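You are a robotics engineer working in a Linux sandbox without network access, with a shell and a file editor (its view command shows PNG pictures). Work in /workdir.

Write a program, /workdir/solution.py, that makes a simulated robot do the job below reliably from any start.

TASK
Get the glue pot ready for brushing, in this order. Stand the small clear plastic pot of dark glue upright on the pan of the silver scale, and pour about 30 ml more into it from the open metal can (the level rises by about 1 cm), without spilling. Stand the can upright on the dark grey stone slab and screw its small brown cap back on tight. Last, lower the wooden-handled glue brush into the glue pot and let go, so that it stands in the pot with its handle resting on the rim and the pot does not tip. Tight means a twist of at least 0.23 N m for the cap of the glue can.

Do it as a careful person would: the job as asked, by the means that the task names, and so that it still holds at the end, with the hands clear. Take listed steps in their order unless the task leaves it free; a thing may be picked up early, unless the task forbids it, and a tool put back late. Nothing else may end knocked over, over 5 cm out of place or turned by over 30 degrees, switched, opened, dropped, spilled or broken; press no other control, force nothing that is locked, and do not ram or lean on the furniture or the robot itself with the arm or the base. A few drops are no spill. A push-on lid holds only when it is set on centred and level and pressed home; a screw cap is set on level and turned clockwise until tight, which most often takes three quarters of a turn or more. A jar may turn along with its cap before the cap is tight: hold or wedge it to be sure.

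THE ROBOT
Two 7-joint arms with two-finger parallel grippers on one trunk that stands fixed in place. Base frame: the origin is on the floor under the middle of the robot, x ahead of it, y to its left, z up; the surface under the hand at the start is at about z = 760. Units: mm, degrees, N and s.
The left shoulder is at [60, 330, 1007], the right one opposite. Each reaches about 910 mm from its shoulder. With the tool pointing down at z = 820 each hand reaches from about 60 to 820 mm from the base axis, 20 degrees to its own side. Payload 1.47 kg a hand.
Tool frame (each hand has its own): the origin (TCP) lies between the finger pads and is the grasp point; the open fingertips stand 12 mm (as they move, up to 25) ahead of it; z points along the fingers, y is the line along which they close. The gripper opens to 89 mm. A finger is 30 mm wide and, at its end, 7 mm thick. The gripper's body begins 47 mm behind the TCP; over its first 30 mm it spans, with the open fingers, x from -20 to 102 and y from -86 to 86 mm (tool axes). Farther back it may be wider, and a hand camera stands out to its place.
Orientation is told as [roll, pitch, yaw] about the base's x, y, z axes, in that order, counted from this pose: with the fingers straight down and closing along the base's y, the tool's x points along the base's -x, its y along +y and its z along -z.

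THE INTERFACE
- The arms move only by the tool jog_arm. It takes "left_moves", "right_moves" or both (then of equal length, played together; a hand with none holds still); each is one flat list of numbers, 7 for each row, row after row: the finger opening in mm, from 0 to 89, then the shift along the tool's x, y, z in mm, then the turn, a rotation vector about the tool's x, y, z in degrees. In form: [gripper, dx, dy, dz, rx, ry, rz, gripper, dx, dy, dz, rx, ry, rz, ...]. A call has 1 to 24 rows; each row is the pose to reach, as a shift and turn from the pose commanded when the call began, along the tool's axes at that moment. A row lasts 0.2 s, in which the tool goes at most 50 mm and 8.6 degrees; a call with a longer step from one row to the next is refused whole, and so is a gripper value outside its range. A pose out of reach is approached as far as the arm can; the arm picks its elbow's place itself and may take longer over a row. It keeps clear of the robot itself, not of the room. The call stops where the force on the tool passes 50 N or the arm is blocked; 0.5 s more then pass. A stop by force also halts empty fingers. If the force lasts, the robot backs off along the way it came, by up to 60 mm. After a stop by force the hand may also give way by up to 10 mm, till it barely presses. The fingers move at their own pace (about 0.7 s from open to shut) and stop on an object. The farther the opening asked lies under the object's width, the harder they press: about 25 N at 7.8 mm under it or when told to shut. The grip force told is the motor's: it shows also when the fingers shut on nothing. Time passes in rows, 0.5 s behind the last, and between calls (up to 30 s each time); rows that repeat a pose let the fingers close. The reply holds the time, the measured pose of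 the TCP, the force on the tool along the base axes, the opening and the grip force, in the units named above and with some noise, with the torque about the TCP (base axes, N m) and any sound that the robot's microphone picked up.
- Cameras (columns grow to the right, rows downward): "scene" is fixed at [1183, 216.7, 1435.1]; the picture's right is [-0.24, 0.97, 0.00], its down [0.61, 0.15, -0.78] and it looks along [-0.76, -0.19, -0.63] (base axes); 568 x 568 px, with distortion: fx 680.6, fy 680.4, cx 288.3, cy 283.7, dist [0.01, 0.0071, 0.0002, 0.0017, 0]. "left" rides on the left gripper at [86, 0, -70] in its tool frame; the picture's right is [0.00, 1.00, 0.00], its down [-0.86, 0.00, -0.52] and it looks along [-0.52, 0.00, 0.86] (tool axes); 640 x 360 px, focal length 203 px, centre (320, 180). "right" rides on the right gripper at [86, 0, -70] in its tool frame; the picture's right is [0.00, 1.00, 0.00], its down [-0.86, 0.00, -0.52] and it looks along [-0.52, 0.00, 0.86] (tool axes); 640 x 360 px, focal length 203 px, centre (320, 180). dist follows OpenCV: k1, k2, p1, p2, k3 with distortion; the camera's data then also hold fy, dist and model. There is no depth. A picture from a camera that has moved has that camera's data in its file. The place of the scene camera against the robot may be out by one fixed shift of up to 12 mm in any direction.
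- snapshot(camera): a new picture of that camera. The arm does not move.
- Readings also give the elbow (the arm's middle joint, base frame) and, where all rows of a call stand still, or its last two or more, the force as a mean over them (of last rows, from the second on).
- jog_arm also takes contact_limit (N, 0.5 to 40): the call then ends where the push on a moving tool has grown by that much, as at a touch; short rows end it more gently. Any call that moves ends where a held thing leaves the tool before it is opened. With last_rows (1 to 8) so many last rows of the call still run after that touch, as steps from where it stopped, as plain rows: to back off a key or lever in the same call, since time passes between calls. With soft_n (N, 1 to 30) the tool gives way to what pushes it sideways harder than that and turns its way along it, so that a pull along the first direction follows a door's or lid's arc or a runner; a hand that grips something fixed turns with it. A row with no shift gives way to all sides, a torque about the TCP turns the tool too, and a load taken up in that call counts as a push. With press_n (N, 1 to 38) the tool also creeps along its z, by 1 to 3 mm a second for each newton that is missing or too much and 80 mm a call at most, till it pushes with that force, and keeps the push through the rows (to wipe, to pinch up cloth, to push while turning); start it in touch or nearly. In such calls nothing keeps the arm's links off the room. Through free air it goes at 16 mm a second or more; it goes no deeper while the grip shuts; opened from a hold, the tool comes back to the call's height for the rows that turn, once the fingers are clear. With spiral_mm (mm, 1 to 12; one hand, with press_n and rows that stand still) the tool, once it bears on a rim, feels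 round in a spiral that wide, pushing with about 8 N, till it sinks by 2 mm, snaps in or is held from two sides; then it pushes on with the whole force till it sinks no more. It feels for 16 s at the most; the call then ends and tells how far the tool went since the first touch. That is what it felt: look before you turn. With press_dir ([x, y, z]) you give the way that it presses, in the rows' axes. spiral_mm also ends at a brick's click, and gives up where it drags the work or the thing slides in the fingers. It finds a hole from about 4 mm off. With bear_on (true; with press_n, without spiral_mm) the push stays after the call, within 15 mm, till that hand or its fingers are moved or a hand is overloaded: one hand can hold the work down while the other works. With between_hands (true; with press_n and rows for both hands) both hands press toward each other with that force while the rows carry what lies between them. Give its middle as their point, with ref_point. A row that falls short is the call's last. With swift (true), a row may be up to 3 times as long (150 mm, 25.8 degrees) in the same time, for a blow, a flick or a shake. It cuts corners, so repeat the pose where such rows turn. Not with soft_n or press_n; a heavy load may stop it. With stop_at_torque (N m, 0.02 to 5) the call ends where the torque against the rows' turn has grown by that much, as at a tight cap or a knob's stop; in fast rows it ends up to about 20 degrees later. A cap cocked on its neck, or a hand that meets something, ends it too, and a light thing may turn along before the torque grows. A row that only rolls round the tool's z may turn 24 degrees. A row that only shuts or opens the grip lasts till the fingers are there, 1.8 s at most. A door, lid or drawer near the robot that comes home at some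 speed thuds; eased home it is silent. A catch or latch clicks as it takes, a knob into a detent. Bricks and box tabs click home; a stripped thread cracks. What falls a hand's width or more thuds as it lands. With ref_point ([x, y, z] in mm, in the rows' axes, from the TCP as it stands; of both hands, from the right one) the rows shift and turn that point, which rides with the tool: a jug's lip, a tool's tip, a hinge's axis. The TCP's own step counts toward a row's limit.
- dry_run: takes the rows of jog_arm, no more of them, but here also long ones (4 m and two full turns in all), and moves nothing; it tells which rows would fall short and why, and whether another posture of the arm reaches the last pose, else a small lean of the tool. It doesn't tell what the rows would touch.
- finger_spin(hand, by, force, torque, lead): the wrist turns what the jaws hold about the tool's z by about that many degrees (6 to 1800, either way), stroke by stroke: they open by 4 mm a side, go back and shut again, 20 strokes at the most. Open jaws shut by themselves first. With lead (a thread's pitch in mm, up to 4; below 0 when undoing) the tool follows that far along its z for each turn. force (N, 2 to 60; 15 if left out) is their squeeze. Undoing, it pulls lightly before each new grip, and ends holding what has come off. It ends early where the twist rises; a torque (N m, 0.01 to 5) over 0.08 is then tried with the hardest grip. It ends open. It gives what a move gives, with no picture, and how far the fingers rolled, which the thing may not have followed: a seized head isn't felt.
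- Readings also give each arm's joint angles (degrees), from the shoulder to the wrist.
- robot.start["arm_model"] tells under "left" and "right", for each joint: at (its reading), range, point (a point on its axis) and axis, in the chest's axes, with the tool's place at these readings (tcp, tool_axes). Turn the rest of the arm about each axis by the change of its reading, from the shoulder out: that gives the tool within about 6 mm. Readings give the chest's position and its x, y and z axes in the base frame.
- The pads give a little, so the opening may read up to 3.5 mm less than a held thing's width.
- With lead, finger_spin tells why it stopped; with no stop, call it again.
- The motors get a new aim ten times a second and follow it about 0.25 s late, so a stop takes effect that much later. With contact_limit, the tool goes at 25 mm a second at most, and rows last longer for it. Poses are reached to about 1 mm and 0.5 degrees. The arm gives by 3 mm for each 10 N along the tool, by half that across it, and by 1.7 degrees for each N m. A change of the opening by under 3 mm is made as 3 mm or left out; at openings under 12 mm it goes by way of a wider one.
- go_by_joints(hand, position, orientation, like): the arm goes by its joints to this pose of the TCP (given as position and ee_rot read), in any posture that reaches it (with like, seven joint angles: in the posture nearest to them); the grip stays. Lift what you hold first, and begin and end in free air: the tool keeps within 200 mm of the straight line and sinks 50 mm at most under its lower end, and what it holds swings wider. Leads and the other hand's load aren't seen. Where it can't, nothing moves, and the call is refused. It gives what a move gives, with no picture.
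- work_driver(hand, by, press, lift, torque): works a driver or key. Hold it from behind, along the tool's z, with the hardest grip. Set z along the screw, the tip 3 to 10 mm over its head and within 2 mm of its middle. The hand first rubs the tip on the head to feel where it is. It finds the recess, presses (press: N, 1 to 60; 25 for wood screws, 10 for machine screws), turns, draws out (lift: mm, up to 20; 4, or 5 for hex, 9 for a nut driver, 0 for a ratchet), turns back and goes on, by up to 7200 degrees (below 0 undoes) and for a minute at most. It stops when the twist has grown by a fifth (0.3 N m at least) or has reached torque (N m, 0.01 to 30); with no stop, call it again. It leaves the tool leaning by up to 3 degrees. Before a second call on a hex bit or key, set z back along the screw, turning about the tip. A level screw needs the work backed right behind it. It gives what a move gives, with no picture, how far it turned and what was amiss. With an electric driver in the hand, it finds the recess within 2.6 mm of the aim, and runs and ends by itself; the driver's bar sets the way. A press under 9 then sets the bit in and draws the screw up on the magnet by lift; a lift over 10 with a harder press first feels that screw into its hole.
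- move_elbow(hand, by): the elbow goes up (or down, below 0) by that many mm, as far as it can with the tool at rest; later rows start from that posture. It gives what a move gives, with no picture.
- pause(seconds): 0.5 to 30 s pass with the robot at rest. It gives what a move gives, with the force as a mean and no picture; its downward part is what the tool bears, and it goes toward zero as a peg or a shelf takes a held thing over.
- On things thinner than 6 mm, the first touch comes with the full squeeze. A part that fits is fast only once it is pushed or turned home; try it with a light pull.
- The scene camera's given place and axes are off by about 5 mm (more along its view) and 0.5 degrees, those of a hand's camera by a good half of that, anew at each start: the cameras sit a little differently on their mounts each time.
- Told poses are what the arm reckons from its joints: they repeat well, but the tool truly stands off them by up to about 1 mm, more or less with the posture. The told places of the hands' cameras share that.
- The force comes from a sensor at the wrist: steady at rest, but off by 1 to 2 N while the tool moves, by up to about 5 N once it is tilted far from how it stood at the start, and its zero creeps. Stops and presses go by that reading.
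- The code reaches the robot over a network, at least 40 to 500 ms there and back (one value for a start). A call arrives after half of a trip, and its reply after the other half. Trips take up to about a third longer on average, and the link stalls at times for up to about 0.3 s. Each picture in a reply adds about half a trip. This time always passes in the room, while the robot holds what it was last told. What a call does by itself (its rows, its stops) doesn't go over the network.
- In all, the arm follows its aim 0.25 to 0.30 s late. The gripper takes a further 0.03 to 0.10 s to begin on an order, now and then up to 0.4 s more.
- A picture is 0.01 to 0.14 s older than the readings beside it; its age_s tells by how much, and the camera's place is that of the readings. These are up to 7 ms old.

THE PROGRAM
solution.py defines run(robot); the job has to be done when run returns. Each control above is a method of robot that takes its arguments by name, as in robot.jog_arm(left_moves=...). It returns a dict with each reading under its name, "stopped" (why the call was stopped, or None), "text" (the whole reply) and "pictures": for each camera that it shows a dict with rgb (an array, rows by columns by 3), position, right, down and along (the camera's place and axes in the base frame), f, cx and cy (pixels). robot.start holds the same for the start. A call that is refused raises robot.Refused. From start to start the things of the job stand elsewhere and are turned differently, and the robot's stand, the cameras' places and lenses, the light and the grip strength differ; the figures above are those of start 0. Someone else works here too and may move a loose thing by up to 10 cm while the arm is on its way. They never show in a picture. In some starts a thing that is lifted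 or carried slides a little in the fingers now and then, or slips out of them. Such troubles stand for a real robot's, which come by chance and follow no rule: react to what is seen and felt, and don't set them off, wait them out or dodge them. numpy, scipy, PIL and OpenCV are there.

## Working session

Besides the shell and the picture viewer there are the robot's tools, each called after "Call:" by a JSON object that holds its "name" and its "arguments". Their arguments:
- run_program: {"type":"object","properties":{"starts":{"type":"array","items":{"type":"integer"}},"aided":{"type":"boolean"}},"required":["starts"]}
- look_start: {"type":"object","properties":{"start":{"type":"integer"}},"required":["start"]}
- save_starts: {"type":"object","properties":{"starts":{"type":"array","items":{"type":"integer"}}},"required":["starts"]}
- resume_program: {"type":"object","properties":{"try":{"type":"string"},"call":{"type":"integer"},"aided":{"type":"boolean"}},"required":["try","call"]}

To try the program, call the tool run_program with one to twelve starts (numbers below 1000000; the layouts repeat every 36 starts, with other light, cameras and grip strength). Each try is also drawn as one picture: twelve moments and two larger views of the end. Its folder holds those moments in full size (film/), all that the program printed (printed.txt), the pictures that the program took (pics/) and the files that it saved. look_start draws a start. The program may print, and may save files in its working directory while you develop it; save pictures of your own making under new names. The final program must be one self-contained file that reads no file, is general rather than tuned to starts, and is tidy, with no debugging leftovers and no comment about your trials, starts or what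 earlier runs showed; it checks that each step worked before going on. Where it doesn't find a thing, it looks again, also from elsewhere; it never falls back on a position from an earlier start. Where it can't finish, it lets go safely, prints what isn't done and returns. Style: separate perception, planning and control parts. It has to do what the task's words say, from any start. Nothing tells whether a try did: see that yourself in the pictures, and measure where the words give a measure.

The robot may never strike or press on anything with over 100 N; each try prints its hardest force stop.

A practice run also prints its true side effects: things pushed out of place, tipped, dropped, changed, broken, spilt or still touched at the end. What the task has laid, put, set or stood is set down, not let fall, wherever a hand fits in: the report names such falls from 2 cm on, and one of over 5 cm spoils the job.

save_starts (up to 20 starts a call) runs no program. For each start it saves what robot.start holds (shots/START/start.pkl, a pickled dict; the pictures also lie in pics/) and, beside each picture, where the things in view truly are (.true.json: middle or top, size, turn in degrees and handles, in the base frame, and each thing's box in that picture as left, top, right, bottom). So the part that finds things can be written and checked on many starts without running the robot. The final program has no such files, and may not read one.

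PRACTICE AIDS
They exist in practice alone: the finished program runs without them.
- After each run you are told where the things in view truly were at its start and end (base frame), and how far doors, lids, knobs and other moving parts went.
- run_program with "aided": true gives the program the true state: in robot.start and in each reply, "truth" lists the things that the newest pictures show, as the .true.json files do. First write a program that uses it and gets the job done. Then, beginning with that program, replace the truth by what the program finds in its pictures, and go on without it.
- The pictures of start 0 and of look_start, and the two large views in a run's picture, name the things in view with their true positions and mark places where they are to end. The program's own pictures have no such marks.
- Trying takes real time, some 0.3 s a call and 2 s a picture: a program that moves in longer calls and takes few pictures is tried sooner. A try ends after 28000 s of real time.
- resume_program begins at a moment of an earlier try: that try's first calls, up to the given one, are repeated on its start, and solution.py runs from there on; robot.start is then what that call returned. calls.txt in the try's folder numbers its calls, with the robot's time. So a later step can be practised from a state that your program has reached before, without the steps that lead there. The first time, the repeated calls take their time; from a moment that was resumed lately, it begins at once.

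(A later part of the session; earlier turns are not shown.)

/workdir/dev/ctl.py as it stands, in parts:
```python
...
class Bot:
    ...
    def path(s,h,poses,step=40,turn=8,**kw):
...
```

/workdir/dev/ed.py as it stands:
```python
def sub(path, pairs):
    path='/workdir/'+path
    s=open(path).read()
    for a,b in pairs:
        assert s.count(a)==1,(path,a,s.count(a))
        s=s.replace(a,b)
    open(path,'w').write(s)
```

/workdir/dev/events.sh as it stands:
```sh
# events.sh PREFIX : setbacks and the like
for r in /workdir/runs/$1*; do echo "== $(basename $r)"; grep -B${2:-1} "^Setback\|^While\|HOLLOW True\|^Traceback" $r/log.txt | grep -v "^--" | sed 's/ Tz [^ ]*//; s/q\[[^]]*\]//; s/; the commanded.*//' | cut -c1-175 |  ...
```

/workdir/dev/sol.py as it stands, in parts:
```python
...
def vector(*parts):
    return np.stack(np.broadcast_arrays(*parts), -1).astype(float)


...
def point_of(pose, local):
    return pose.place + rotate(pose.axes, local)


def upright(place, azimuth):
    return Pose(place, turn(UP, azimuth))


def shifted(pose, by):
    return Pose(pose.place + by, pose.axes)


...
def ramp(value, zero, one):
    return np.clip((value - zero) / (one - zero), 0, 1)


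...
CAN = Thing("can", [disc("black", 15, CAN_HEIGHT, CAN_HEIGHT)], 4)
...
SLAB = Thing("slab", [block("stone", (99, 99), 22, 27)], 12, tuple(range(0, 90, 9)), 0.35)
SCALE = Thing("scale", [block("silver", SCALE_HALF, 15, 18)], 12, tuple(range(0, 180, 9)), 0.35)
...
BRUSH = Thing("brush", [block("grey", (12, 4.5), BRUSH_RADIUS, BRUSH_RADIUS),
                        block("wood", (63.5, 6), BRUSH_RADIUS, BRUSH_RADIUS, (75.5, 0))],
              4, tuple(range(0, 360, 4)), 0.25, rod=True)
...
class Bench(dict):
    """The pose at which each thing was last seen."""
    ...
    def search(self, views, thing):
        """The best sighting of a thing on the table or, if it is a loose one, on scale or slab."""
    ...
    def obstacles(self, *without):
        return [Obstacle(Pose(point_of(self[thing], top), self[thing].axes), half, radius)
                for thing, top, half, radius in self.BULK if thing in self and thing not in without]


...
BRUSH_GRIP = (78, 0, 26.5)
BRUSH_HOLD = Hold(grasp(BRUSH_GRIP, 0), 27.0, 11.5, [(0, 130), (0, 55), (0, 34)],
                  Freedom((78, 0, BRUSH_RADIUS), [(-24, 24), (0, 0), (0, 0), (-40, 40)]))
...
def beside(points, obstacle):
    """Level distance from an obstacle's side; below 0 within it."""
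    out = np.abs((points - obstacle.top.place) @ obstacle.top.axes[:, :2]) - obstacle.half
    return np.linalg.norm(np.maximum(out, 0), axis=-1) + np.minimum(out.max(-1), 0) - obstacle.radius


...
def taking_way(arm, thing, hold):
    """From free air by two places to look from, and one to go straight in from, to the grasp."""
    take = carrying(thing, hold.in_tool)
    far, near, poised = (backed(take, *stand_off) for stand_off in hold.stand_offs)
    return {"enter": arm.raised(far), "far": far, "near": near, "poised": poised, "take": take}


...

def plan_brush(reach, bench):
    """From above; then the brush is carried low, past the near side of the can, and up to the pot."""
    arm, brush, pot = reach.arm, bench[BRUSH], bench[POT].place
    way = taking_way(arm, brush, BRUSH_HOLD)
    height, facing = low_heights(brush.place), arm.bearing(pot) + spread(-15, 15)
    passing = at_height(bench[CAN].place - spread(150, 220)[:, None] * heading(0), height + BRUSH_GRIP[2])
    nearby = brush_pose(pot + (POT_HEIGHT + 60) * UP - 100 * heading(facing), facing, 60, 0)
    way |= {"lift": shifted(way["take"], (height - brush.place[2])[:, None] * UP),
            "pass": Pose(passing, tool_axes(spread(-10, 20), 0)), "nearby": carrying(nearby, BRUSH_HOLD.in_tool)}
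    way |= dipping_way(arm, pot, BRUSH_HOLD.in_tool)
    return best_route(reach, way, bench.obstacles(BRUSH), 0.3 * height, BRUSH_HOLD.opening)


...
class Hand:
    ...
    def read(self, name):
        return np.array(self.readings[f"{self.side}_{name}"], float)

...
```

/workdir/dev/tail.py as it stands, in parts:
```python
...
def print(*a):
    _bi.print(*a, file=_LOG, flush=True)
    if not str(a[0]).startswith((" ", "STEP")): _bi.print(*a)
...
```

```bash
cd /workdir; cat > dev/twist.py <<'E'
import sys,re,glob,numpy as np
for r in sorted(glob.glob(f'/workdir/runs/{sys.argv[1]}*')):
    L=[l for l in open(r+'/log.txt') if ' Tz ' in l]
    k=[i for i,l in enumerate(L) if 'stop_at_torque' in l]
    tw=lambda l:(lambda m:(float(m[1])-float(m[2]))/2)(re.search(r'Tz (\S+),(\S+)',l))
    gap=lambda l:float(re.search(r'gap ([\d.]+)/',l)[1])
    i=k[-1]+1; seq=[]
    while gap(L[i])<40: seq.append(tw(L[i])); i+=1
    z=np.mean([tw(l) for l in L[i:i+3]])
    print(r[-11:], 'strokes',len(k),'nudges',np.round(np.array(seq)-z,2), 'sounds',[l for l in L if 'crack' in l])
E
python dev/twist.py 029; sh dev/events.sh 029 0 0 | grep -v "^$" | paste - - | cut -c1-190; python - <<'E'
from PIL import Image
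import glob
ims=[Image.open(sorted(glob.glob(f'/workdir/runs/029_start{s}/film/*'))[0]) for s in (91,)]
print(sorted(glob.glob('/workdir/runs/029_start91/film/*')))
E
```

```text
029_start85 strokes 6 nudges [0.36 0.36] sounds []
029_start86 strokes 6 nudges [0.32 0.33] sounds []
029_start87 strokes 6 nudges [0.25 0.36 0.36] sounds []
029_start88 strokes 6 nudges [0.29 0.37 0.38] sounds []
029_start89 strokes 6 nudges [0.34 0.36] sounds []
029_start90 strokes 6 nudges [0.32 0.39] sounds []
029_start91 strokes 6 nudges [0.38 0.43] sounds []
029_start92 strokes 7 nudges [0.29 0.37] sounds []
029_start93 strokes 6 nudges [0.33 0.38] sounds []
029_start94 strokes 6 nudges [0.34 0.41] sounds []
029_start95 strokes 6 nudges [0.3  0.36] sounds []
029_start96 strokes 6 nudges [0.35 0.35] sounds []
== 029_start85	 WEIGHT 4.1 az 17.7  ((88.5), 4, 0.0)  ((92.0), 4, 2.5)  ((94.7), 6, 16.6)  ((94.8), 5, 10.0) 
== 029_start86	 WEIGHT 3.7 az 18.6  ((88.5), 4, 0.0)  ((92.0), 4, 0.8)  ((95.2), 4, 8.3)  ((96.2), 6, 15.0)  ((95.4), 4, 4.1) 
== 029_start87	 WEIGHT 4.7 az 18.1  ((86.9), 4, 0.0)  ((90.4), 4, 7.5)  ((91.7), 6, 13.3)  ((92.5), 4, 11.6) 
== 029_start88	 WEIGHT 4.9 az 15.7  ((85.9), 4, 0.0)  ((89.4), 4, 5.0)  ((91.4), 6, 18.3)  ((90.3), 4, 5.0) 
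== 029_start89	 WEIGHT 3.8 az 20.3  ((88.5), 4, 0.0)  ((92.0), 4, 0.8)  ((95.2), 4, 7.5)  ((96.4), 6, 15.0)  ((96.0), 4, 6.6) 
== 029_start90	 WEIGHT 4.2 az 22.8  ((88.5), 4, 0.0)  ((92.0), 4, 3.3)  ((94.4), 6, 15.8)  ((94.7), 5, 10.8) 
== 029_start91	 WEIGHT 4.1 az 10.5  ((88.5), 4, 0.0)  ((92.0), 4, 2.5)  ((94.7), 6, 15.8)  ((94.1), 4, 6.6)  ((94.1), 4, 5.0) 
== 029_start92	 WEIGHT 4.2 az 15.9  ((88.5), 4, 0.0)  ((92.0), 4, 5.8)  ((93.7), 6, 15.0)  ((94.1), 4, 9.1) 
== 029_start93	 WEIGHT 4.9 az 18.2  ((86.0), 4, 0.0)  ((89.5), 4, 3.3)  ((92.0), 6, 15.8)  ((92.3), 5, 10.8) 
== 029_start94	 WEIGHT 4.4 az 20.8  ((88.2), 4, 0.0)  ((91.7), 4, 8.3)  ((92.7), 6, 14.1)  ((92.7), 4, 7.5) 
== 029_start95	 WEIGHT 4.9 az 16.0  ((86.3), 4, 0.0)  ((89.8), 4, 5.8)  ((91.5), 6, 15.8)  ((91.5), 4, 8.3) 
== 029_start96	 WEIGHT 4.0 az 23.6  ((88.5), 4, 0.0)  ((92.0), 4, 2.5)  ((94.7), 6, 15.0)  ((94.5), 4, 8.3)  ((93.8), 4, 4.1) 
['/workdir/runs/029_start91/film/00_0s.png', '/workdir/runs/029_start91/film/01_23s.png', '/workdir/runs/029_start91/film/02_43s.png', '/workdir/runs/029_start91/film/03_72s.png', '/workdir/runs/029_start91/film/04_97s.png', '/workdir/runs/029_start91/film/05_123s.png', '/workdir/runs/029_start91/film/06_148s.png', '/workdir/runs/029_start91/film/07_189s.png', '/workdir/runs/029_start91/film/08_228s.png', '/workdir/runs/029_start91/film/09_292s.png', '/workdir/runs/029_start91/film/10_344s.png', '/workdir/runs/029_start91/film/11_419s.png']
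```

```bash
cd /workdir; grep -A36 "^Setback" runs/029_start87/log.txt | tail -31 | sed 's/; the commanded.*//; s/ Tz [^ ]*//' | cut -c1-170; grep "slab at" runs/029_start87/log.txt | tail -2; cat dev/vw.py | head -30; python - <<'E'
from PIL import Image
ims=[Image.open(f) for f in ('/workdir/runs/029_start91/film/11_419s.png',)]
import glob
ims.append(Image.open(sorted(glob.glob('/workdir/runs/029_start95/film/*'))[-1]))
W=sum(i.width for i in ims); o=Image.new('RGB',(W,ims[0].height)); x=0
for i in ims: o.paste(i,(x,0)); x+=i.width
o.save('/tmp/ends.png')
E
python dev/vw.py 029_start87 190 192; cp /tmp/s.png /tmp/s87.png; python dev/vw.py 029_start88 143 144
```

```text
   route enter room 46 q[-56 -37  30 116  21  94 126]
  201 t313 go_ r [ 390.4 -369.9 1139.3] q[-54 -36  29 116  21  93 127] F[ 0.4  0.1 -0.3] gap 88.8/0.0   
   route enter room 49 q[ -73   47  126   98  -45  104 -133]
  203 t315 go_ l [ 480.4  249.1 1160.5] q[ -72   48  126   98  -46  104 -132] F[ 0.  -0.2 -0.2] gap 88.8/0.0   
   v205 n3 L760 p4424 scale at [665.6 217.3 778. ] az -0 score 0.97
   v205 n3 L760 p4424 slab at [ 693.3 -106.1  790. ] az 0 score 0.77
   v205 n3 L778 p17584 glue pot at [659.7 202.1 809. ] az 0 score 0.89
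   v205 n3 L790 p2025 capped can at [681.9 -99.6 873. ] az 0 score 0.95
STEP stand_brush real 1383
   v205 n3 L760 p39010 brush at [ 594.3 -232.8  765.5] az -1 score 0.42
   route enter room 49 q[ -52   54  114   95  -67   83 -144]
  206 t320 go_ l [ 600.3  139.9 1150.2] q[ -53   52  113   96  -65   82 -144] F[ 0.  -0.3 -0.1] gap 88.8/0.1   
   route enter room 49 q[-70 -10  76  99  24  59 150]
  207 t322 go_ r [ 610.4 -179.8 1150.3] q[-69  -9  76  98  22  59 151] F[ 0.7  0.2 -0.5] gap 88.8/0.0   
   v209 n5 L760 p39010 brush at [ 594.2 -232.8  765.5] az -1 score 0.56
   route enter room 49 q[ -74   46  126   98  -44  103 -134]
  210 t327 go_ l [ 480.1  250.2 1160.4] q[ -73   47  126   98  -45  103 -133] F[-0.2 -0.1 -0.3] gap 88.8/0.0   
   route enter room 49 q[-56 -37  30 116  22  94 126]
  211 t329 go_ r [ 390.2 -370.  1139.5] q[-55 -37  29 116  21  93 126] F[ 0.  -0.3  0.1] gap 88.8/0.0   
   route enter room 49 q[ -97   71  142  114  -49  117 -142]
  212 t331 go_ l [ 380.3  420.3 1140.6] q[-100   69  142  115  -48  115 -144] F[-0.5 -0.3 -0.3] gap 88.8/0.1   
   route leave room 15 q[-31  26  55  80 -21  85  24]
  213 t335 go_ r [ 618.6 -233.4 1049.9] q[-28  25  51  80 -19  84  23] F[ 0.3 -0.1  0. ] gap 88.8/0.1   
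  214 t337 jog r [ 618.4 -233.4 1049.9] q[-28  25  51  80 -19  84  23] F[ 0.3 -0.2 -0.1] gap 26.4/0.0   
   v215 n1 L760 p625 brush at [ 594.2 -230.1  765.5] az 0 score 0.55
  216 t339 jog r [ 618.3 -229.7  916.6] q[-30  29  49  97 -24  64  26] F[0.4 0.3 0.4] gap 26.4/0.0   
   v217 n1 L760 p625 brush at [ 594.  -230.5  765.5] az 0 score 0.56
  218 t340 jog r [ 618.  -230.8  842. ] q[-27  34  44 102 -29  55  28] F[0.6 0.3 0.7] gap 26.4/0.1   
   v219 n1 L760 p625 brush at [ 592.7 -230.6  765.5] az 1 score 0.66
  220 t342 jog r [ 616.7 -230.7  821.2] q[-27  37  44 103 -31  53  30] F[ 0.4  0.1 -0.1] gap 26.4/0.0   
  221 t344 jog r [ 616.3 -230.6  786.4] q[-26  40  41 104 -34  50  31] F[0.4 0.  0. ] gap 26.4/0.0 {'contact_limit': 5}  
   v205 n3 L760 p4424 slab at [ 693.3 -106.1  790. ] az 0 score 0.77
   v242 n3 L760 p4424 slab at [ 693.3 -105.4  790. ] az -0 score 0.76
import sys,pickle,cv2,numpy as np
sys.path.insert(0,'/workdir/dev')
def load(run,n):
    import sol
    d=pickle.load(open(f'/workdir/runs/{run}/v{n:03d}.pkl','rb'))
    pic=dict(d['pic']); pic['rgb']=cv2.imdecode(pic['rgb'],1)
    return sol.View(pic,sol.Pose(*d['tool']),d['gap'],d['mount']),d
def sheet(ims,out,cols=2):
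    ims=list(ims)
    while len(ims)%cols: ims.append(np.zeros_like(ims[0]))
    cv2.imwrite(out,np.vstack([np.hstack(ims[i:i+cols]) for i in range(0,len(ims),cols)])[...,::-1])
if __name__=='__main__':
    run=sys.argv[1]
    ims=[]
    for n in sys.argv[2:]:
        d=pickle.load(open(f'/workdir/runs/{run}/v{int(n):03d}.pkl','rb')); im=cv2.imdecode(d['pic']['rgb'],1).copy()
        cv2.putText(im,n,(5,20),0,0.7,(255,0,255),2); ims.append(im)
    sheet(ims,'/tmp/s.png')
```

View /tmp/ends.png

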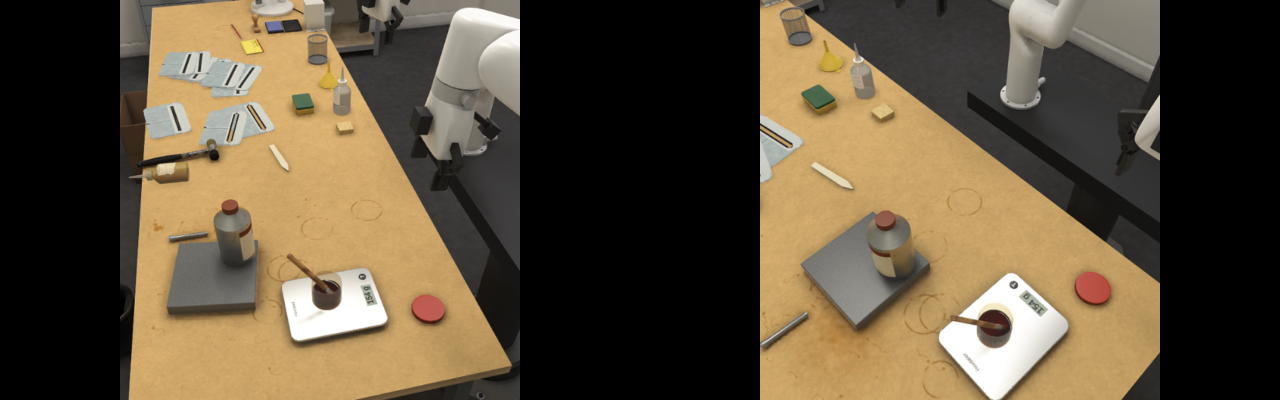

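View /tmp/s87.png

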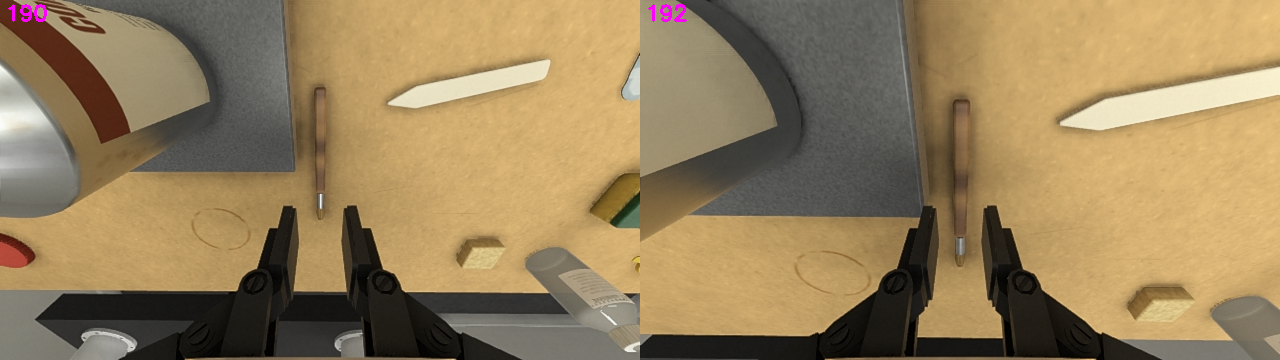

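View /tmp/s.png

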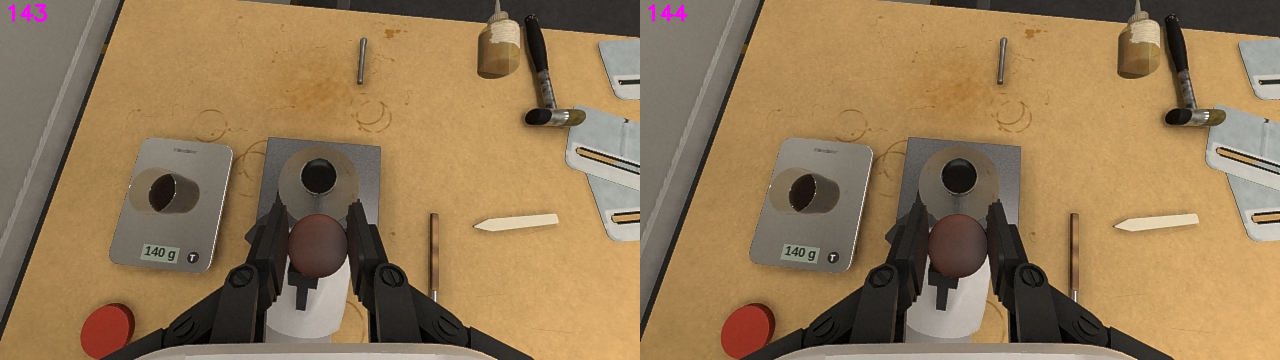

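```bash
cd /workdir; for r in runs/02[2359]_*; do echo -n "$(basename $r): "; python - $r <<'E'
import sys,re,numpy as np
L=open(sys.argv[1]+'/log.txt').read().splitlines()
P=lambda l:np.array(re.search(r'\[([^\]]*)\]',l)[1].split(),float)
out=[]
for i,l in enumerate(L):
    if "'contact_limit': 4" in l and ' jog l ' in l and P(l)[2]>950:
        n=L[i+1]; t=lambda l:int(re.search(r' t(\d+)',l)[1])
        out.append(f"touch z {P(l)[2]} "+(f"spiral {t(n)-t(l)}s d {np.round(P(n)-P(l),1)}" if 'press_n' in n else 'direct'))
print(' | '.join(out))
E
done; grep -n -A9 "n1 L98" runs/029_start88/log.txt | tail -10 | sed 's/; the commanded.*//; s/ Tz [^ ]*//' | cut -c1-200
```

```text
022_start51: touch z 975.3 direct
022_start56: touch z 986.2 spiral 7s d [ 0.9 -2.  -9.7]
022_start57: touch z 985.5 spiral 4s d [-0.4 -1.3 -9.5]
022_start58: touch z 986.6 spiral 5s d [  0.9   0.4 -10. ]
022_start59: touch z 987.3 spiral 16s d [-0.4  2.  -9.7]
022_start60: touch z 985.5 spiral 7s d [ 0.5 -2.3 -9.6]
023_start61: touch z 985.9 spiral 8s d [ -0.8  -1.  -10.1]
023_start62: touch z 987.6 spiral 7s d [  0.    0.7 -10.1]
023_start63: touch z 986.4 spiral 6s d [ 0.   1.7 -9.6]
023_start64: touch z 987.4 spiral 3s d [ -0.9   0.6 -10.8]
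023_start65: touch z 986.5 spiral 6s d [ 1.8  0.6 -9.9]
023_start66: touch z 986.2 spiral 4s d [ 0.2 -1.  -9.8]
023_start67: touch z 986.6 spiral 7s d [ -0.5   1.6 -10. ]
023_start68: touch z 986.1 spiral 7s d [ 1.6  1.8 -9.6]
023_start69: touch z 976.7 direct
023_start70: touch z 986.7 spiral 18s d [  1.9  -0.3 -10. ]
023_start71: touch z 986.4 spiral 9s d [ 1.5  2.6 -9. ]
023_start72: touch z 977.1 direct
025_start73: touch z 986.7 spiral 6s d [  1.3   1.  -10.1]
025_start74: touch z 986.1 spiral 4s d [  1.   -0.7 -10.3]
025_start75: touch z 987.1 spiral 6s d [ 1.7  1.3 -9.9]
025_start76: touch z 986.5 spiral 4s d [ 0.7 -0.6 -9.9]
025_start77: touch z 986.3 spiral 6s d [  1.7   1.  -10. ]
025_start78: touch z 985.5 spiral 6s d [ 1.4 -0.6 -9.7]
025_start79: touch z 986.1 spiral 5s d [ 1.7  0.4 -9.8]
025_start80: touch z 975.9 direct
025_start81: touch z 986.5 spiral 6s d [ 1.9  0.7 -9.5]
025_start82: touch z 985.0 spiral 4s d [  0.7  -0.4 -10.6]
025_start83: touch z 985.5 spiral 6s d [-1.7  0.3 -9.3]
025_start84: touch z 987.9 spiral 5s d [ 1.1  0.4 -9.9]
029_start85: touch z 985.2 spiral 7s d [ 1.4  1.4 -9.7]
029_start86: touch z 985.8 spiral 2s d [-0.1 -0.4 -9.8]
029_start87: touch z 986.7 spiral 18s d [ -0.1   0.3 -10.2]
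029_start88: touch z 989.5 spiral 18s d [ 1.1  3.4 -1.4] | touch z 986.8 spiral 6s d [-0.1  1.4 -9.8]
029_start89: touch z 987.2 spiral 18s d [ -0.5  -0.2 -10.1]
029_start90: touch z 987.4 spiral 7s d [ 1.8 -1.8 -9.7]
029_start91: touch z 985.9 spiral 7s d [-2.8 -3.5 -9.6]
029_start92: touch z 976.8 direct
029_start93: touch z 986.4 spiral 6s d [ 1.5  1.7 -9.9]
029_start94: touch z 985.7 spiral 5s d [-1.1  1.3 -9.4]
029_start95: touch z 986.7 spiral 4s d [-0.8 -0.2 -9.7]
029_start96: touch z 976.7 direct
266:   v212 n1 L986 p400 cap at [633.8 -81.4 993.5] az 0 score 0.82
267-   v213 n1 L790 p625 can at [684.4 -74.8 873. ] az 0 score 0.87
268-  214 t387 jog l [680.2 -76.6 995.8] q[  4  50  61  74 -85  69  82] F[0.  0.2 1. ] gap 36.4/28.0   
269-  215 t389 jog l [680.2 -76.8 986.8] q[  4  50  61  75 -86  68  83] F[0.4 0.  1.9] gap 36.4/27.4 {'contact_limit': 4} stopped in row 5 (left hand): the force on the tool changed by as much as was 
270-  216 t395 jog l [680.1 -75.4 977. ] q[  5  50  59  76 -85  67  84] F[-0.3 -0.6  1.1] gap 36.4/28.4 {'press_n': 8} stopped in row 3 (left hand): it sank and bears again, or is held from two sides
271-  217 t398 jog l [680.7 -72.1 976.3] q[-19  59  74  88 -76  38  28] F[ 0.3 -0.9  0.6] gap 36.4/27.7 {'stop_at_torque': 0.28}  
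272-  218 t399 jog l [681.6 -71.3 976.3] q[-19  59  74  88 -76  38  27] F[ 0.3 -0.1  1.1] gap 48.5/0.1   
273-  219 t402 jog l [679.3 -75.8 976.6] q[  5  50  58  75 -85  67  84] F[ 0.  -0.1  1. ] gap 48.5/0.1   
274-  220 t403 jog l [679.4 -75.7 976.5] q[  5  50  58  75 -85  67  84] F[-0.1 -0.3  1.2] gap 36.7/27.7   
275-  221 t406 jog l [680.9 -71.4 976.2] q[-19  59  74  87 -76  39  27] F[-1.1 -2.   1.2] gap 36.7/27.9 {'stop_at_torque': 0.28}  
```

```bash
cd /workdir; python - <<'E'
import sys; sys.path.insert(0,'dev')
from ed import sub
sub('src/p2_planning.py',[('''def plan_brush(reach, bench):
''','''def off_walls(brush, obstacles):
    """Where the fingers aim for the brush: within their play, away from what is close beside it."""
    right, left = (min(beside(point_of(brush, (BRUSH_GRIP[0], aside, 0)), obstacle) for obstacle in obstacles)
                   for aside in (-25, 25))
    return shifted(brush, 4 * (ramp(right, 14, 6) - ramp(left, 14, 6)) * brush.axes[:, 1])


def plan_brush(reach, bench):
'''),
('''    way = taking_way(arm, brush, BRUSH_HOLD)
''','''    way = taking_way(arm, off_walls(brush, bench.obstacles(BRUSH)), BRUSH_HOLD)
''')])
E
sh dev/build.sh final; cd dev; python - <<'E'
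from sol import *
b=Bench(); b[SLAB]=upright(vector(693.3,-106,760),0); b[SCALE]=upright(vector(650,220,760),0); b[CAN]=upright(vector(686,-99,790),0)
for p,a in (((540,-230,760),0),((700,-230,760),180),((540,-280,760),0)):
    br=upright(vector(*p),a); print(off_walls(br,b.obstacles(BRUSH)).place-br.place)
E
cd ..; awk 'length>113' solution.py; python -m pyflakes solution.py 2>&1 | head; tail -20 solution.py; grep -n "open(\|import " solution.py
```

```text
[ 0. -4.  0.]
[ 0. -4.  0.]
[0. 0. 0.]
python3.13: No module named pyflakes
            raise Setback("the brush has met the pot too high up")
        self.brush_lean = azimuth_of(put.axes[:, 0])
        hand.unload(BRUSH_RELEASE)


def run(robot):
    job = Job(robot)
    for hand in job.hands:
        hand.calibrate_camera()
    for _ in range(MOST_ROUNDS):
        try:
            step = job.next_step()
            if step is None:
                print(f"Done: the pot has had {job.poured:.0f} ml of glue.")
                return
            step()
        except Setback as setback:
            print(f"Setback: {setback}.")
        job.clear_hands()
    print("Not done:", "; ".join(job.to_do))
6:import contextlib
7:import itertools
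8:import warnings
9:from collections import namedtuple
10:from dataclasses import dataclass
11:from functools import partial
13:import cv2
14:import numpy as np
15:from scipy.ndimage import map_coordinates
16:from scipy.spatial.transform import Rotation
```

Call:
{"name": "run_program", "arguments": {"starts": [97,98,99,100,101,102,103,104,105,106,107,123]}}

```text
start 97: the program ran to its end; ended at 767 s after 460 calls; force stops 0; side effects: none; picture: runs/030_start97/film.png
truly, at the start (base frame, mm): glue pot middle [456.0, 55.0, 791.0], turned -141.0 degrees; glue scale pan top [668.0, 220.0, 778.0], turned -90.0 degrees; refill can of glue middle [557.0, -104.0, 843.0], turned -138.0 degrees; granite slab top [744.0, -10.0, 789.0], turned -88.0 degrees; glue brush middle [595.0, -230.0, 765.0], turned 90.0 degrees; glue pot top [456.0, 55.0, 764.0], turned -141.0 degrees; cap of the glue can middle [480.0, -230.0, 767.0], turned 90.0 degrees; lid of the glue pot middle [440.0, 280.0, 766.0], turned 90.0 degrees; glue scale tare button middle [564.0, 165.0, 779.0], slid to -0.0 (shut 0.0, open 2.0); crepe rubber block middle [440.0, -480.0, 769.0], turned 90.0 degrees; glue scale middle [650.0, 220.0, 769.0], turned -90.0 degrees; blunt bone folder middle [680.0, -370.0, 763.0], turned 102.0 degrees
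truly, at the end (base frame, mm): glue pot middle [662.0, 212.0, 809.0], turned -133.0 degrees; glue scale pan top [668.0, 220.0, 778.0], turned -90.0 degrees; refill can of glue middle [742.0, -7.0, 873.0], turned -121.0 degrees; granite slab top [744.0, -10.0, 789.0], turned -88.0 degrees; glue brush middle [690.0, 204.0, 848.0], turned 163.0 degrees; glue pot top [662.0, 212.0, 782.0], turned -133.0 degrees; nozzle cap of the new glue bottle middle [420.0, -600.0, 898.0], turned 90.0 degrees; crepe rubber block middle [440.0, -480.0, 769.0], turned 90.0 degrees; lid of the glue pot middle [440.0, 280.0, 766.0], turned 90.0 degrees; glue scale tare button middle [564.0, 165.0, 779.0], slid to -0.0 (shut 0.0, open 2.0); new glue bottle middle [420.0, -600.0, 819.0], turned 90.0 degrees; cap of the glue can middle [742.0, -7.0, 951.0], turned -105.0 degrees; glue scale middle [650.0, 220.0, 769.0], turned -90.0 degrees
truly, parts that move: glue scale tare button slides from 0 (shut) to 2 (open) mm: -0 at the start, -0 to -0 on the way, -0 at the end
Setback: the glue pot has moved in the fingers.
Setback: the can has moved in the fingers.
Setback: the can has moved in the fingers.
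Setback: the cap has left the fingers.
Done: the pot has had 31 ml of glue.

start 98: the program ran to its end; ended at 372 s after 224 calls; force stops 0; side effects: none; picture: runs/030_start98/film.png
truly, at the start (base frame, mm): glue pot middle [545.0, 48.0, 791.0], turned -177.0 degrees; glue scale pan top [718.0, 220.0, 778.0], turned -90.0 degrees; refill can of glue middle [570.0, -100.0, 843.0], turned 90.0 degrees; granite slab top [766.0, 14.0, 789.0], turned -3.0 degrees; glue brush middle [645.0, -230.0, 765.0], turned 90.0 degrees; glue pot top [545.0, 48.0, 764.0], turned -177.0 degrees; lid of the glue pot middle [490.0, 280.0, 766.0], turned 90.0 degrees; glue scale tare button middle [614.0, 165.0, 779.0], slid to -0.0 (shut 0.0, open 2.0); cap of the glue can middle [530.0, -230.0, 767.0], turned 90.0 degrees
truly, at the end (base frame, mm): glue pot middle [714.0, 206.0, 809.0], turned -157.0 degrees; glue scale pan top [718.0, 220.0, 778.0], turned -90.0 degrees; refill can of glue middle [754.0, 22.0, 873.0], turned 101.0 degrees; granite slab top [766.0, 14.0, 789.0], turned -4.0 degrees; glue brush middle [741.0, 197.0, 848.0], turned 95.0 degrees; glue pot top [714.0, 206.0, 782.0], turned -157.0 degrees; nozzle cap of the new glue bottle middle [470.0, -600.0, 898.0], turned 90.0 degrees; lid of the glue pot middle [490.0, 280.0, 766.0], turned 90.0 degrees; crepe rubber block middle [490.0, -480.0, 769.0], turned 90.0 degrees; new glue bottle middle [470.0, -600.0, 819.0], turned 90.0 degrees; cap of the glue can middle [754.0, 22.0, 951.0], turned -140.0 degrees; glue scale tare button middle [614.0, 165.0, 779.0], slid to -0.0 (shut 0.0, open 2.0); glue scale middle [700.0, 220.0, 769.0], turned -90.0 degrees
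truly, parts that move: glue scale tare button slides from 0 (shut) to 2 (open) mm: -0 at the start, -0 to -0 on the way, -0 at the end
Done: the pot has had 29 ml of glue.

start 99: the program ran to its end; ended at 376 s after 225 calls; force stops 0; side effects: none; picture: runs/030_start99/film.png
truly, at the start (base frame, mm): glue pot middle [517.0, 7.0, 791.0], turned -91.0 degrees; glue scale pan top [718.0, 170.0, 778.0], turned -90.0 degrees; refill can of glue middle [576.0, -117.0, 843.0], turned 75.0 degrees; granite slab top [777.0, -122.0, 789.0], turned 107.0 degrees; glue brush middle [645.0, -280.0, 765.0], turned 90.0 degrees; glue pot top [517.0, 7.0, 764.0], turned -91.0 degrees; lid of the glue pot middle [490.0, 230.0, 766.0], turned 90.0 degrees; glue scale tare button middle [614.0, 115.0, 779.0], slid to -0.0 (shut 0.0, open 2.0); cap of the glue can middle [530.0, -280.0, 767.0], turned 90.0 degrees; glue scale middle [700.0, 170.0, 769.0], turned -90.0 degrees; crepe rubber block middle [490.0, -530.0, 769.0], turned 90.0 degrees
truly, at the end (base frame, mm): glue pot middle [708.0, 164.0, 809.0], turned -117.0 degrees; glue scale pan top [718.0, 170.0, 778.0], turned -90.0 degrees; refill can of glue middle [713.0, -90.0, 873.0], turned 83.0 degrees; granite slab top [777.0, -122.0, 789.0], turned 107.0 degrees; glue brush middle [715.0, 191.0, 849.0], turned 145.0 degrees; glue pot top [708.0, 164.0, 782.0], turned -117.0 degrees; nozzle cap of the new glue bottle middle [470.0, -650.0, 898.0], turned 90.0 degrees; lid of the glue pot middle [490.0, 230.0, 766.0], turned 90.0 degrees; crepe rubber block middle [490.0, -530.0, 769.0], turned 90.0 degrees; glue scale tare button middle [614.0, 115.0, 779.0], slid to -0.0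 (shut 0.0, open 2.0); new glue bottle middle [470.0, -650.0, 819.0], turned 90.0 degrees
truly, parts that move: glue scale tare button slides from 0 (shut) to 2 (open) mm: -0 at the start, -0 to -0 on the way, -0 at the end
Done: the pot has had 30 ml of glue.

start 100: the program ran to its end; ended at 480 s after 290 calls; force stops 0; side effects: none; picture: runs/030_start100/film.png
truly, at the start (base frame, mm): glue pot middle [499.0, 31.0, 791.0], turned 53.0 degrees; glue scale pan top [668.0, 220.0, 778.0], turned -90.0 degrees; refill can of glue middle [539.0, -99.0, 843.0], turned -155.0 degrees; granite slab top [784.0, -78.0, 789.0], turned -90.0 degrees; glue brush middle [595.0, -230.0, 765.0], turned 90.0 degrees; glue pot top [499.0, 31.0, 764.0], turned 53.0 degrees; lid of the glue pot middle [440.0, 280.0, 766.0], turned 90.0 degrees; cap of the glue can middle [480.0, -230.0, 767.0], turned 90.0 degrees; glue scale tare button middle [564.0, 165.0, 779.0], slid to -0.0 (shut 0.0, open 2.0)
truly, at the end (base frame, mm): glue pot middle [662.0, 205.0, 809.0], turned 32.0 degrees; glue scale pan top [668.0, 220.0, 778.0], turned -90.0 degrees; refill can of glue middle [738.0, -32.0, 873.0], turned -149.0 degrees; granite slab top [784.0, -78.0, 789.0], turned -90.0 degrees; glue brush middle [688.0, 195.0, 848.0], turned 117.0 degrees; glue pot top [662.0, 205.0, 782.0], turned 32.0 degrees; nozzle cap of the new glue bottle middle [420.0, -600.0, 898.0], turned 90.0 degrees; crepe rubber block middle [440.0, -480.0, 769.0], turned 90.0 degrees; lid of the glue pot middle [440.0, 280.0, 766.0], turned 90.0 degrees; glue scale tare button middle [564.0, 165.0, 779.0], slid to -0.0 (shut 0.0, open 2.0); new glue bottle middle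 [420.0, -600.0, 819.0], turned 90.0 degrees; glue scale middle [650.0, 220.0, 769.0], turned -90.0 degrees; cap of the glue can middle [738.0, -32.0, 951.0], turned -147.0 degrees
truly, parts that move: glue scale tare button slides from 0 (shut) to 2 (open) mm: -0 at the start, -0 to -0 on the way, -0 at the end
Setback: the cap hasn't gone over the neck.
While clearing the hands: the left hand didn't get there: it fell short.
Done: the pot has had 29 ml of glue.

start 101: the program ran to its end; ended at 340 s after 206 calls; force stops 0; side effects: none; picture: runs/030_start101/film.png
truly, at the start (base frame, mm): glue pot middle [470.0, 15.0, 791.0], turned -152.0 degrees; glue scale pan top [668.0, 220.0, 778.0], turned -90.0 degrees; refill can of glue middle [571.0, -113.0, 843.0], turned 77.0 degrees; granite slab top [777.0, -56.0, 789.0], turned 103.0 degrees; glue brush middle [595.0, -230.0, 765.0], turned 90.0 degrees; glue pot top [470.0, 15.0, 764.0], turned -152.0 degrees; glue scale tare button middle [564.0, 165.0, 779.0], slid to -0.0 (shut 0.0, open 2.0); lid of the glue pot middle [440.0, 280.0, 766.0], turned 90.0 degrees; cap of the glue can middle [480.0, -230.0, 767.0], turned 90.0 degrees
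truly, at the end (base frame, mm): glue pot middle [659.0, 210.0, 809.0], turned -119.0 degrees; glue scale pan top [668.0, 220.0, 778.0], turned -90.0 degrees; refill can of glue middle [730.0, -28.0, 873.0], turned 99.0 degrees; granite slab top [777.0, -56.0, 789.0], turned 103.0 degrees; glue brush middle [659.0, 238.0, 849.0], turned 146.0 degrees; glue pot top [659.0, 210.0, 782.0], turned -119.0 degrees; nozzle cap of the new glue bottle middle [420.0, -600.0, 898.0], turned 90.0 degrees; crepe rubber block middle [440.0, -480.0, 769.0], turned 90.0 degrees; lid of the glue pot middle [440.0, 280.0, 766.0], turned 90.0 degrees; glue scale tare button middle [564.0, 165.0, 779.0], slid to -0.0 (shut 0.0, open 2.0); new glue bottle middle [420.0, -600.0, 819.0], turned 90.0 degrees; glue scale middle [650.0, 220.0, 769.0], turned -90.0 degrees; cap of the glue can middle [730.0, -28.0, 951.0], turned -147.0 degrees
truly, parts that move: glue scale tare button slides from 0 (shut) to 2 (open) mm: -0 at the start, -0 to -0 on the way, -0 at the end
Done: the pot has had 30 ml of glue.

start 102: the program ran to its end; ended at 352 s after 210 calls; force stops 0; side effects: none; picture: runs/030_start102/film.png
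truly, at the start (base frame, mm): glue pot middle [413.0, 148.0, 791.0], turned 67.0 degrees; glue scale pan top [618.0, 220.0, 778.0], turned -90.0 degrees; refill can of glue middle [488.0, -45.0, 843.0], turned -88.0 degrees; granite slab top [712.0, -19.0, 789.0], turned -136.0 degrees; glue brush middle [545.0, -230.0, 765.0], turned 90.0 degrees; glue pot top [413.0, 148.0, 764.0], turned 67.0 degrees; cap of the glue can middle [430.0, -230.0, 767.0], turned 90.0 degrees; lid of the glue pot middle [390.0, 280.0, 766.0], turned 90.0 degrees; glue scale tare button middle [514.0, 165.0, 779.0], slid to -0.0 (shut 0.0, open 2.0); glue scale middle [600.0, 220.0, 769.0], turned -90.0 degrees; blunt bone folder middle [630.0, -370.0, 763.0], turned 102.0 degrees; crepe rubber block middle [390.0, -480.0, 769.0], turned 90.0 degrees; granite slab middle [712.0, -19.0, 775.0], turned -136.0 degrees
truly, at the end (base frame, mm): glue pot middle [613.0, 214.0, 809.0], turned 71.0 degrees; glue scale pan top [618.0, 220.0, 778.0], turned -90.0 degrees; refill can of glue middle [712.0, -18.0, 873.0], turned -98.0 degrees; granite slab top [712.0, -19.0, 789.0], turned -136.0 degrees; glue brush middle [618.0, 242.0, 849.0], turned 120.0 degrees; glue pot top [613.0, 214.0, 782.0], turned 71.0 degrees; nozzle cap of the new glue bottle middle [370.0, -600.0, 898.0], turned 90.0 degrees; crepe rubber block middle [390.0, -480.0, 769.0], turned 90.0 degrees; glue scale tare button middle [514.0, 165.0, 779.0], slid to -0.0 (shut 0.0, open 2.0); lid of the glue pot middle [390.0, 280.0, 766.0], turned 90.0 degrees; new glue bottle middle [370.0, -600.0, 819.0], turned 90.0 degrees; glue scale middle [600.0, 220.0, 769.0], turned -90.0 degrees; cap of the glue can middle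 [712.0, -18.0, 951.0], turned -167.0 degrees; blunt bone folder middle [630.0, -370.0, 763.0], turned 102.0 degrees
truly, parts that move: glue scale tare button slides from 0 (shut) to 2 (open) mm: -0 at the start, -0 to -0 on the way, -0 at the end
Done: the pot has had 29 ml of glue.

start 103: the program ran to its end; ended at 310 s after 204 calls; force stops 0; side effects: none; picture: runs/030_start103/film.png
truly, at the start (base frame, mm): glue pot middle [406.0, 147.0, 791.0], turned -117.0 degrees; glue scale pan top [618.0, 220.0, 778.0], turned -90.0 degrees; refill can of glue middle [484.0, -26.0, 843.0], turned 90.0 degrees; granite slab top [717.0, -59.0, 789.0], turned 108.0 degrees; glue brush middle [545.0, -230.0, 765.0], turned 90.0 degrees; glue pot top [406.0, 147.0, 764.0], turned -117.0 degrees; lid of the glue pot middle [390.0, 280.0, 766.0], turned 90.0 degrees; glue scale tare button middle [514.0, 165.0, 779.0], slid to -0.0 (shut 0.0, open 2.0); cap of the glue can middle [430.0, -230.0, 767.0], turned 90.0 degrees; glue scale middle [600.0, 220.0, 769.0], turned -90.0 degrees
truly, at the end (base frame, mm): glue pot middle [610.0, 210.0, 809.0], turned -115.0 degrees; glue scale pan top [618.0, 220.0, 778.0], turned -90.0 degrees; refill can of glue middle [711.0, -57.0, 873.0], turned 78.0 degrees; glue brush middle [596.0, 235.0, 849.0], turned 178.0 degrees; glue pot top [610.0, 210.0, 782.0], turned -115.0 degrees; nozzle cap of the new glue bottle middle [370.0, -600.0, 898.0], turned 90.0 degrees; crepe rubber block middle [390.0, -480.0, 769.0], turned 90.0 degrees; glue scale tare button middle [514.0, 165.0, 779.0], slid to -0.0 (shut 0.0, open 2.0); lid of the glue pot middle [390.0, 280.0, 766.0], turned 90.0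 degrees; new glue bottle middle [370.0, -600.0, 819.0], turned 90.0 degrees; glue scale middle [600.0, 220.0, 769.0], turned -90.0 degrees; cap of the glue can middle [711.0, -57.0, 951.0], turned -105.0 degrees; blunt bone folder middle [630.0, -370.0, 763.0], turned 102.0 degrees
truly, parts that move: glue scale tare button slides from 0 (shut) to 2 (open) mm: -0 at the start, -0 to -0 on the way, -0 at the end
Done: the pot has had 28 ml of glue.

start 104: the program ran to its end; ended at 374 s after 239 calls; force stops 0; side effects: none; picture: runs/030_start104/film.png
truly, at the start (base frame, mm): glue pot middle [566.0, 81.0, 791.0], turned 85.0 degrees; glue scale pan top [718.0, 220.0, 778.0], turned -90.0 degrees; refill can of glue middle [589.0, -49.0, 843.0], turned 145.0 degrees; granite slab top [823.0, -3.0, 789.0], turned 172.0 degrees; glue brush middle [645.0, -230.0, 765.0], turned 90.0 degrees; glue pot top [566.0, 81.0, 764.0], turned 85.0 degrees; cap of the glue can middle [530.0, -230.0, 767.0], turned 90.0 degrees; lid of the glue pot middle [490.0, 280.0, 766.0], turned 90.0 degrees
truly, at the end (base frame, mm): glue pot middle [712.0, 212.0, 809.0], turned 44.0 degrees; glue scale pan top [718.0, 220.0, 778.0], turned -90.0 degrees; refill can of glue middle [777.0, 19.0, 873.0], turned 150.0 degrees; granite slab top [823.0, -3.0, 789.0], turned 172.0 degrees; glue brush middle [701.0, 237.0, 849.0], turned 172.0 degrees; glue pot top [712.0, 212.0, 782.0], turned 44.0 degrees; nozzle cap of the new glue bottle middle [470.0, -600.0, 898.0], turned 90.0 degrees; lid of the glue pot middle [490.0, 280.0, 766.0], turned 90.0 degrees; crepe rubber block middle [490.0, -480.0, 769.0], turned 90.0 degrees; new glue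 bottle middle [470.0, -600.0, 819.0], turned 90.0 degrees; glue scale tare button middle [614.0, 165.0, 779.0], slid to -0.0 (shut 0.0, open 2.0); cap of the glue can middle [777.0, 19.0, 951.0], turned -118.0 degrees; glue scale middle [700.0, 220.0, 769.0], turned -90.0 degrees
truly, parts that move: glue scale tare button slides from 0 (shut) to 2 (open) mm: -0 at the start, -0 to -0 on the way, -0 at the end
Setback: the robot refused a move: it found no way there; nothing moved.
Done: the pot has had 30 ml of glue.

start 105: the program ran to its end; ended at 359 s after 223 calls; force stops 0; side effects: none; picture: runs/030_start105/film.png
truly, at the start (base frame, mm): glue pot middle [464.0, 116.0, 791.0], turned 60.0 degrees; glue scale pan top [668.0, 170.0, 778.0], turned -90.0 degrees; refill can of glue middle [498.0, -84.0, 843.0], turned 16.0 degrees; granite slab top [734.0, -128.0, 789.0], turned -175.0 degrees; glue brush middle [595.0, -280.0, 765.0], turned 90.0 degrees; glue pot top [464.0, 116.0, 764.0], turned 60.0 degrees; lid of the glue pot middle [440.0, 230.0, 766.0], turned 90.0 degrees; glue scale tare button middle [564.0, 115.0, 779.0], slid to -0.0 (shut 0.0, open 2.0); cap of the glue can middle [480.0, -280.0, 767.0], turned 90.0 degrees
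truly, at the end (base frame, mm): glue pot middle [663.0, 158.0, 809.0], turned 61.0 degrees; glue scale pan top [668.0, 170.0, 778.0], turned -90.0 degrees; refill can of glue middle [687.0, -98.0, 873.0], turned 12.0 degrees; granite slab top [734.0, -128.0, 789.0], turned -175.0 degrees; glue brush middle [689.0, 146.0, 848.0], turned 145.0 degrees; glue pot top [663.0, 158.0, 782.0], turned 61.0 degrees; nozzle cap of the new glue bottle middle [420.0, -650.0, 898.0], turned 90.0 degrees; lid of the glue pot middle [440.0, 230.0, 766.0], turned 90.0 degrees; crepe rubber block middle [440.0, -530.0, 769.0], turned 90.0 degrees; glue scale tare button middle [564.0, 115.0, 779.0], slid to -0.0 (shut 0.0, open 2.0); glue scale middle [650.0, 170.0, 769.0], turned -90.0 degrees; new glue bottle middle [420.0, -650.0, 819.0], turned 90.0 degrees; cap of the glue can middle [687.0, -98.0, 951.0], turned -133.0 degrees
truly, parts that move: glue scale tare button slides from 0 (shut) to 2 (open) mm: -0 at the start, -0 to -0 on the way, -0 at the end
Done: the pot has had 29 ml of glue.

start 106: the program ran to its end; ended at 437 s after 222 calls; force stops 0; side effects: none; picture: runs/030_start106/film.png
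truly, at the start (base frame, mm): glue pot middle [517.0, 35.0, 791.0], turned 170.0 degrees; glue scale pan top [718.0, 220.0, 778.0], turned -90.0 degrees; refill can of glue middle [559.0, -88.0, 843.0], turned 158.0 degrees; granite slab top [768.0, -23.0, 789.0], turned -72.0 degrees; glue brush middle [645.0, -230.0, 765.0], turned 90.0 degrees; glue pot top [517.0, 35.0, 764.0], turned 170.0 degrees; cap of the glue can middle [530.0, -230.0, 767.0], turned 90.0 degrees; lid of the glue pot middle [490.0, 280.0, 766.0], turned 90.0 degrees
truly, at the end (base frame, mm): glue pot middle [700.0, 217.0, 809.0], turned -149.0 degrees; glue scale pan top [718.0, 220.0, 778.0], turned -90.0 degrees; refill can of glue middle [741.0, -6.0, 873.0], turned 171.0 degrees; granite slab top [768.0, -23.0, 789.0], turned -72.0 degrees; glue brush middle [684.0, 240.0, 848.0], turned -172.0 degrees; glue pot top [700.0, 217.0, 782.0], turned -149.0 degrees; nozzle cap of the new glue bottle middle [470.0, -600.0, 898.0], turned 90.0 degrees; lid of the glue pot middle [490.0, 280.0, 766.0], turned 90.0 degrees; crepe rubber block middle [490.0, -480.0, 769.0], turned 90.0 degrees; new glue bottle middle [470.0, -600.0, 819.0], turned 90.0 degrees; glue scale tare button middle [614.0, 165.0, 779.0], slid to -0.0 (shut 0.0, open 2.0); cap of the glue can middle [741.0, -6.0, 951.0], turned -150.0 degrees; glue scale middle [700.0, 220.0, 769.0], turned -90.0 degrees
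truly, parts that move: glue scale tare button slides from 0 (shut) to 2 (open) mm: -0 at the start, -0 to -0 on the way, -0 at the end
Done: the pot has had 31 ml of glue.

start 107: the program ran to its end; ended at 356 s after 226 calls; force stops 0; side effects: none; picture: runs/030_start107/film.png
truly, at the start (base frame, mm): glue pot middle [414.0, 160.0, 791.0], turned 17.0 degrees; glue scale pan top [618.0, 270.0, 778.0], turned -90.0 degrees; refill can of glue middle [467.0, -22.0, 843.0], turned 66.0 degrees; granite slab top [677.0, 34.0, 789.0], turned 97.0 degrees; glue brush middle [545.0, -180.0, 765.0], turned 90.0 degrees; glue pot top [414.0, 160.0, 764.0], turned 17.0 degrees; glue scale tare button middle [514.0, 215.0, 779.0], slid to -0.0 (shut 0.0, open 2.0); lid of the glue pot middle [390.0, 330.0, 766.0], turned 90.0 degrees; cap of the glue can middle [430.0, -180.0, 767.0], turned 90.0 degrees; glue scale middle [600.0, 270.0, 769.0], turned -90.0 degrees; crepe rubber block middle [390.0, -430.0, 769.0], turned 90.0 degrees; granite slab middle [677.0, 34.0, 775.0], turned 97.0 degrees
truly, at the end (base frame, mm): glue pot middle [608.0, 261.0, 809.0], turned 19.0 degrees; glue scale pan top [618.0, 270.0, 778.0], turned -90.0 degrees; refill can of glue middle [672.0, 37.0, 873.0], turned 65.0 degrees; granite slab top [677.0, 34.0, 789.0], turned 97.0 degrees; glue brush middle [593.0, 284.0, 849.0], turned 169.0 degrees; glue pot top [608.0, 261.0, 782.0], turned 19.0 degrees; nozzle cap of the new glue bottle middle [370.0, -550.0, 898.0], turned 90.0 degrees; cap of the glue can middle [672.0, 37.0, 951.0], turned -137.0 degrees; crepe rubber block middle [390.0, -430.0, 769.0], turned 90.0 degrees; new glue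 bottle middle [370.0, -550.0, 819.0], turned 90.0 degrees; glue scale tare button middle [514.0, 215.0, 779.0], slid to -0.0 (shut 0.0, open 2.0); glue scale middle [600.0, 270.0, 769.0], turned -90.0 degrees; lid of the glue pot middle [390.0, 330.0, 766.0], turned 90.0 degrees; sponge middle [500.0, -600.0, 776.0]; blunt bone folder middle [630.0, -320.0, 763.0], turned 102.0 degrees
truly, parts that move: glue scale tare button slides from 0 (shut) to 2 (open) mm: -0 at the start, -0 to -0 on the way, -0 at the end
Done: the pot has had 28 ml of glue.

start 123: the program ran to its end; ended at 328 s after 216 calls; force stops 0; side effects: none; picture: runs/030_start123/film.png
truly, at the start (base frame, mm): glue pot middle [476.0, 154.0, 791.0], turned -149.0 degrees; glue scale pan top [668.0, 220.0, 778.0], turned -90.0 degrees; refill can of glue middle [503.0, -1.0, 843.0], turned 135.0 degrees; granite slab top [697.0, -103.0, 789.0], turned 0.0 degrees; glue brush middle [595.0, -230.0, 765.0], turned 90.0 degrees; glue pot top [476.0, 154.0, 764.0], turned -149.0 degrees; cap of the glue can middle [480.0, -230.0, 767.0], turned 90.0 degrees; lid of the glue pot middle [440.0, 280.0, 766.0], turned 90.0 degrees; glue scale tare button middle [564.0, 165.0, 779.0], slid to -0.0 (shut 0.0, open 2.0); granite slab middle [697.0, -103.0, 775.0], turned 0.0 degrees
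truly, at the end (base frame, mm): glue pot middle [659.0, 205.0, 809.0], turned -148.0 degrees; glue scale pan top [668.0, 220.0, 778.0], turned -90.0 degrees; refill can of glue middle [688.0, -105.0, 873.0], turned 119.0 degrees; glue brush middle [684.0, 191.0, 848.0], turned 148.0 degrees; glue pot top [659.0, 205.0, 782.0], turned -148.0 degrees; nozzle cap of the new glue bottle middle [420.0, -600.0, 898.0], turned 90.0 degrees; crepe rubber block middle [440.0, -480.0, 769.0], turned 90.0 degrees; lid of the glue pot middle [440.0, 280.0, 766.0], turned 90.0 degrees; glue scale tare button middle [564.0, 165.0, 779.0], slid to -0.0 (shut 0.0, open 2.0); new glue bottle middle [420.0, -600.0, 819.0], turned 90.0 degrees; glue scale middle [650.0, 220.0, 769.0], turned -90.0 degrees; cap of the glue can middle [688.0, -105.0, 951.0], turned -146.0 degrees
truly, parts that move: glue scale tare button slides from 0 (shut) to 2 (open) mm: -0 at the start, -0 to -0 on the way, -0 at the end
Done: the pot has had 29 ml of glue.
```

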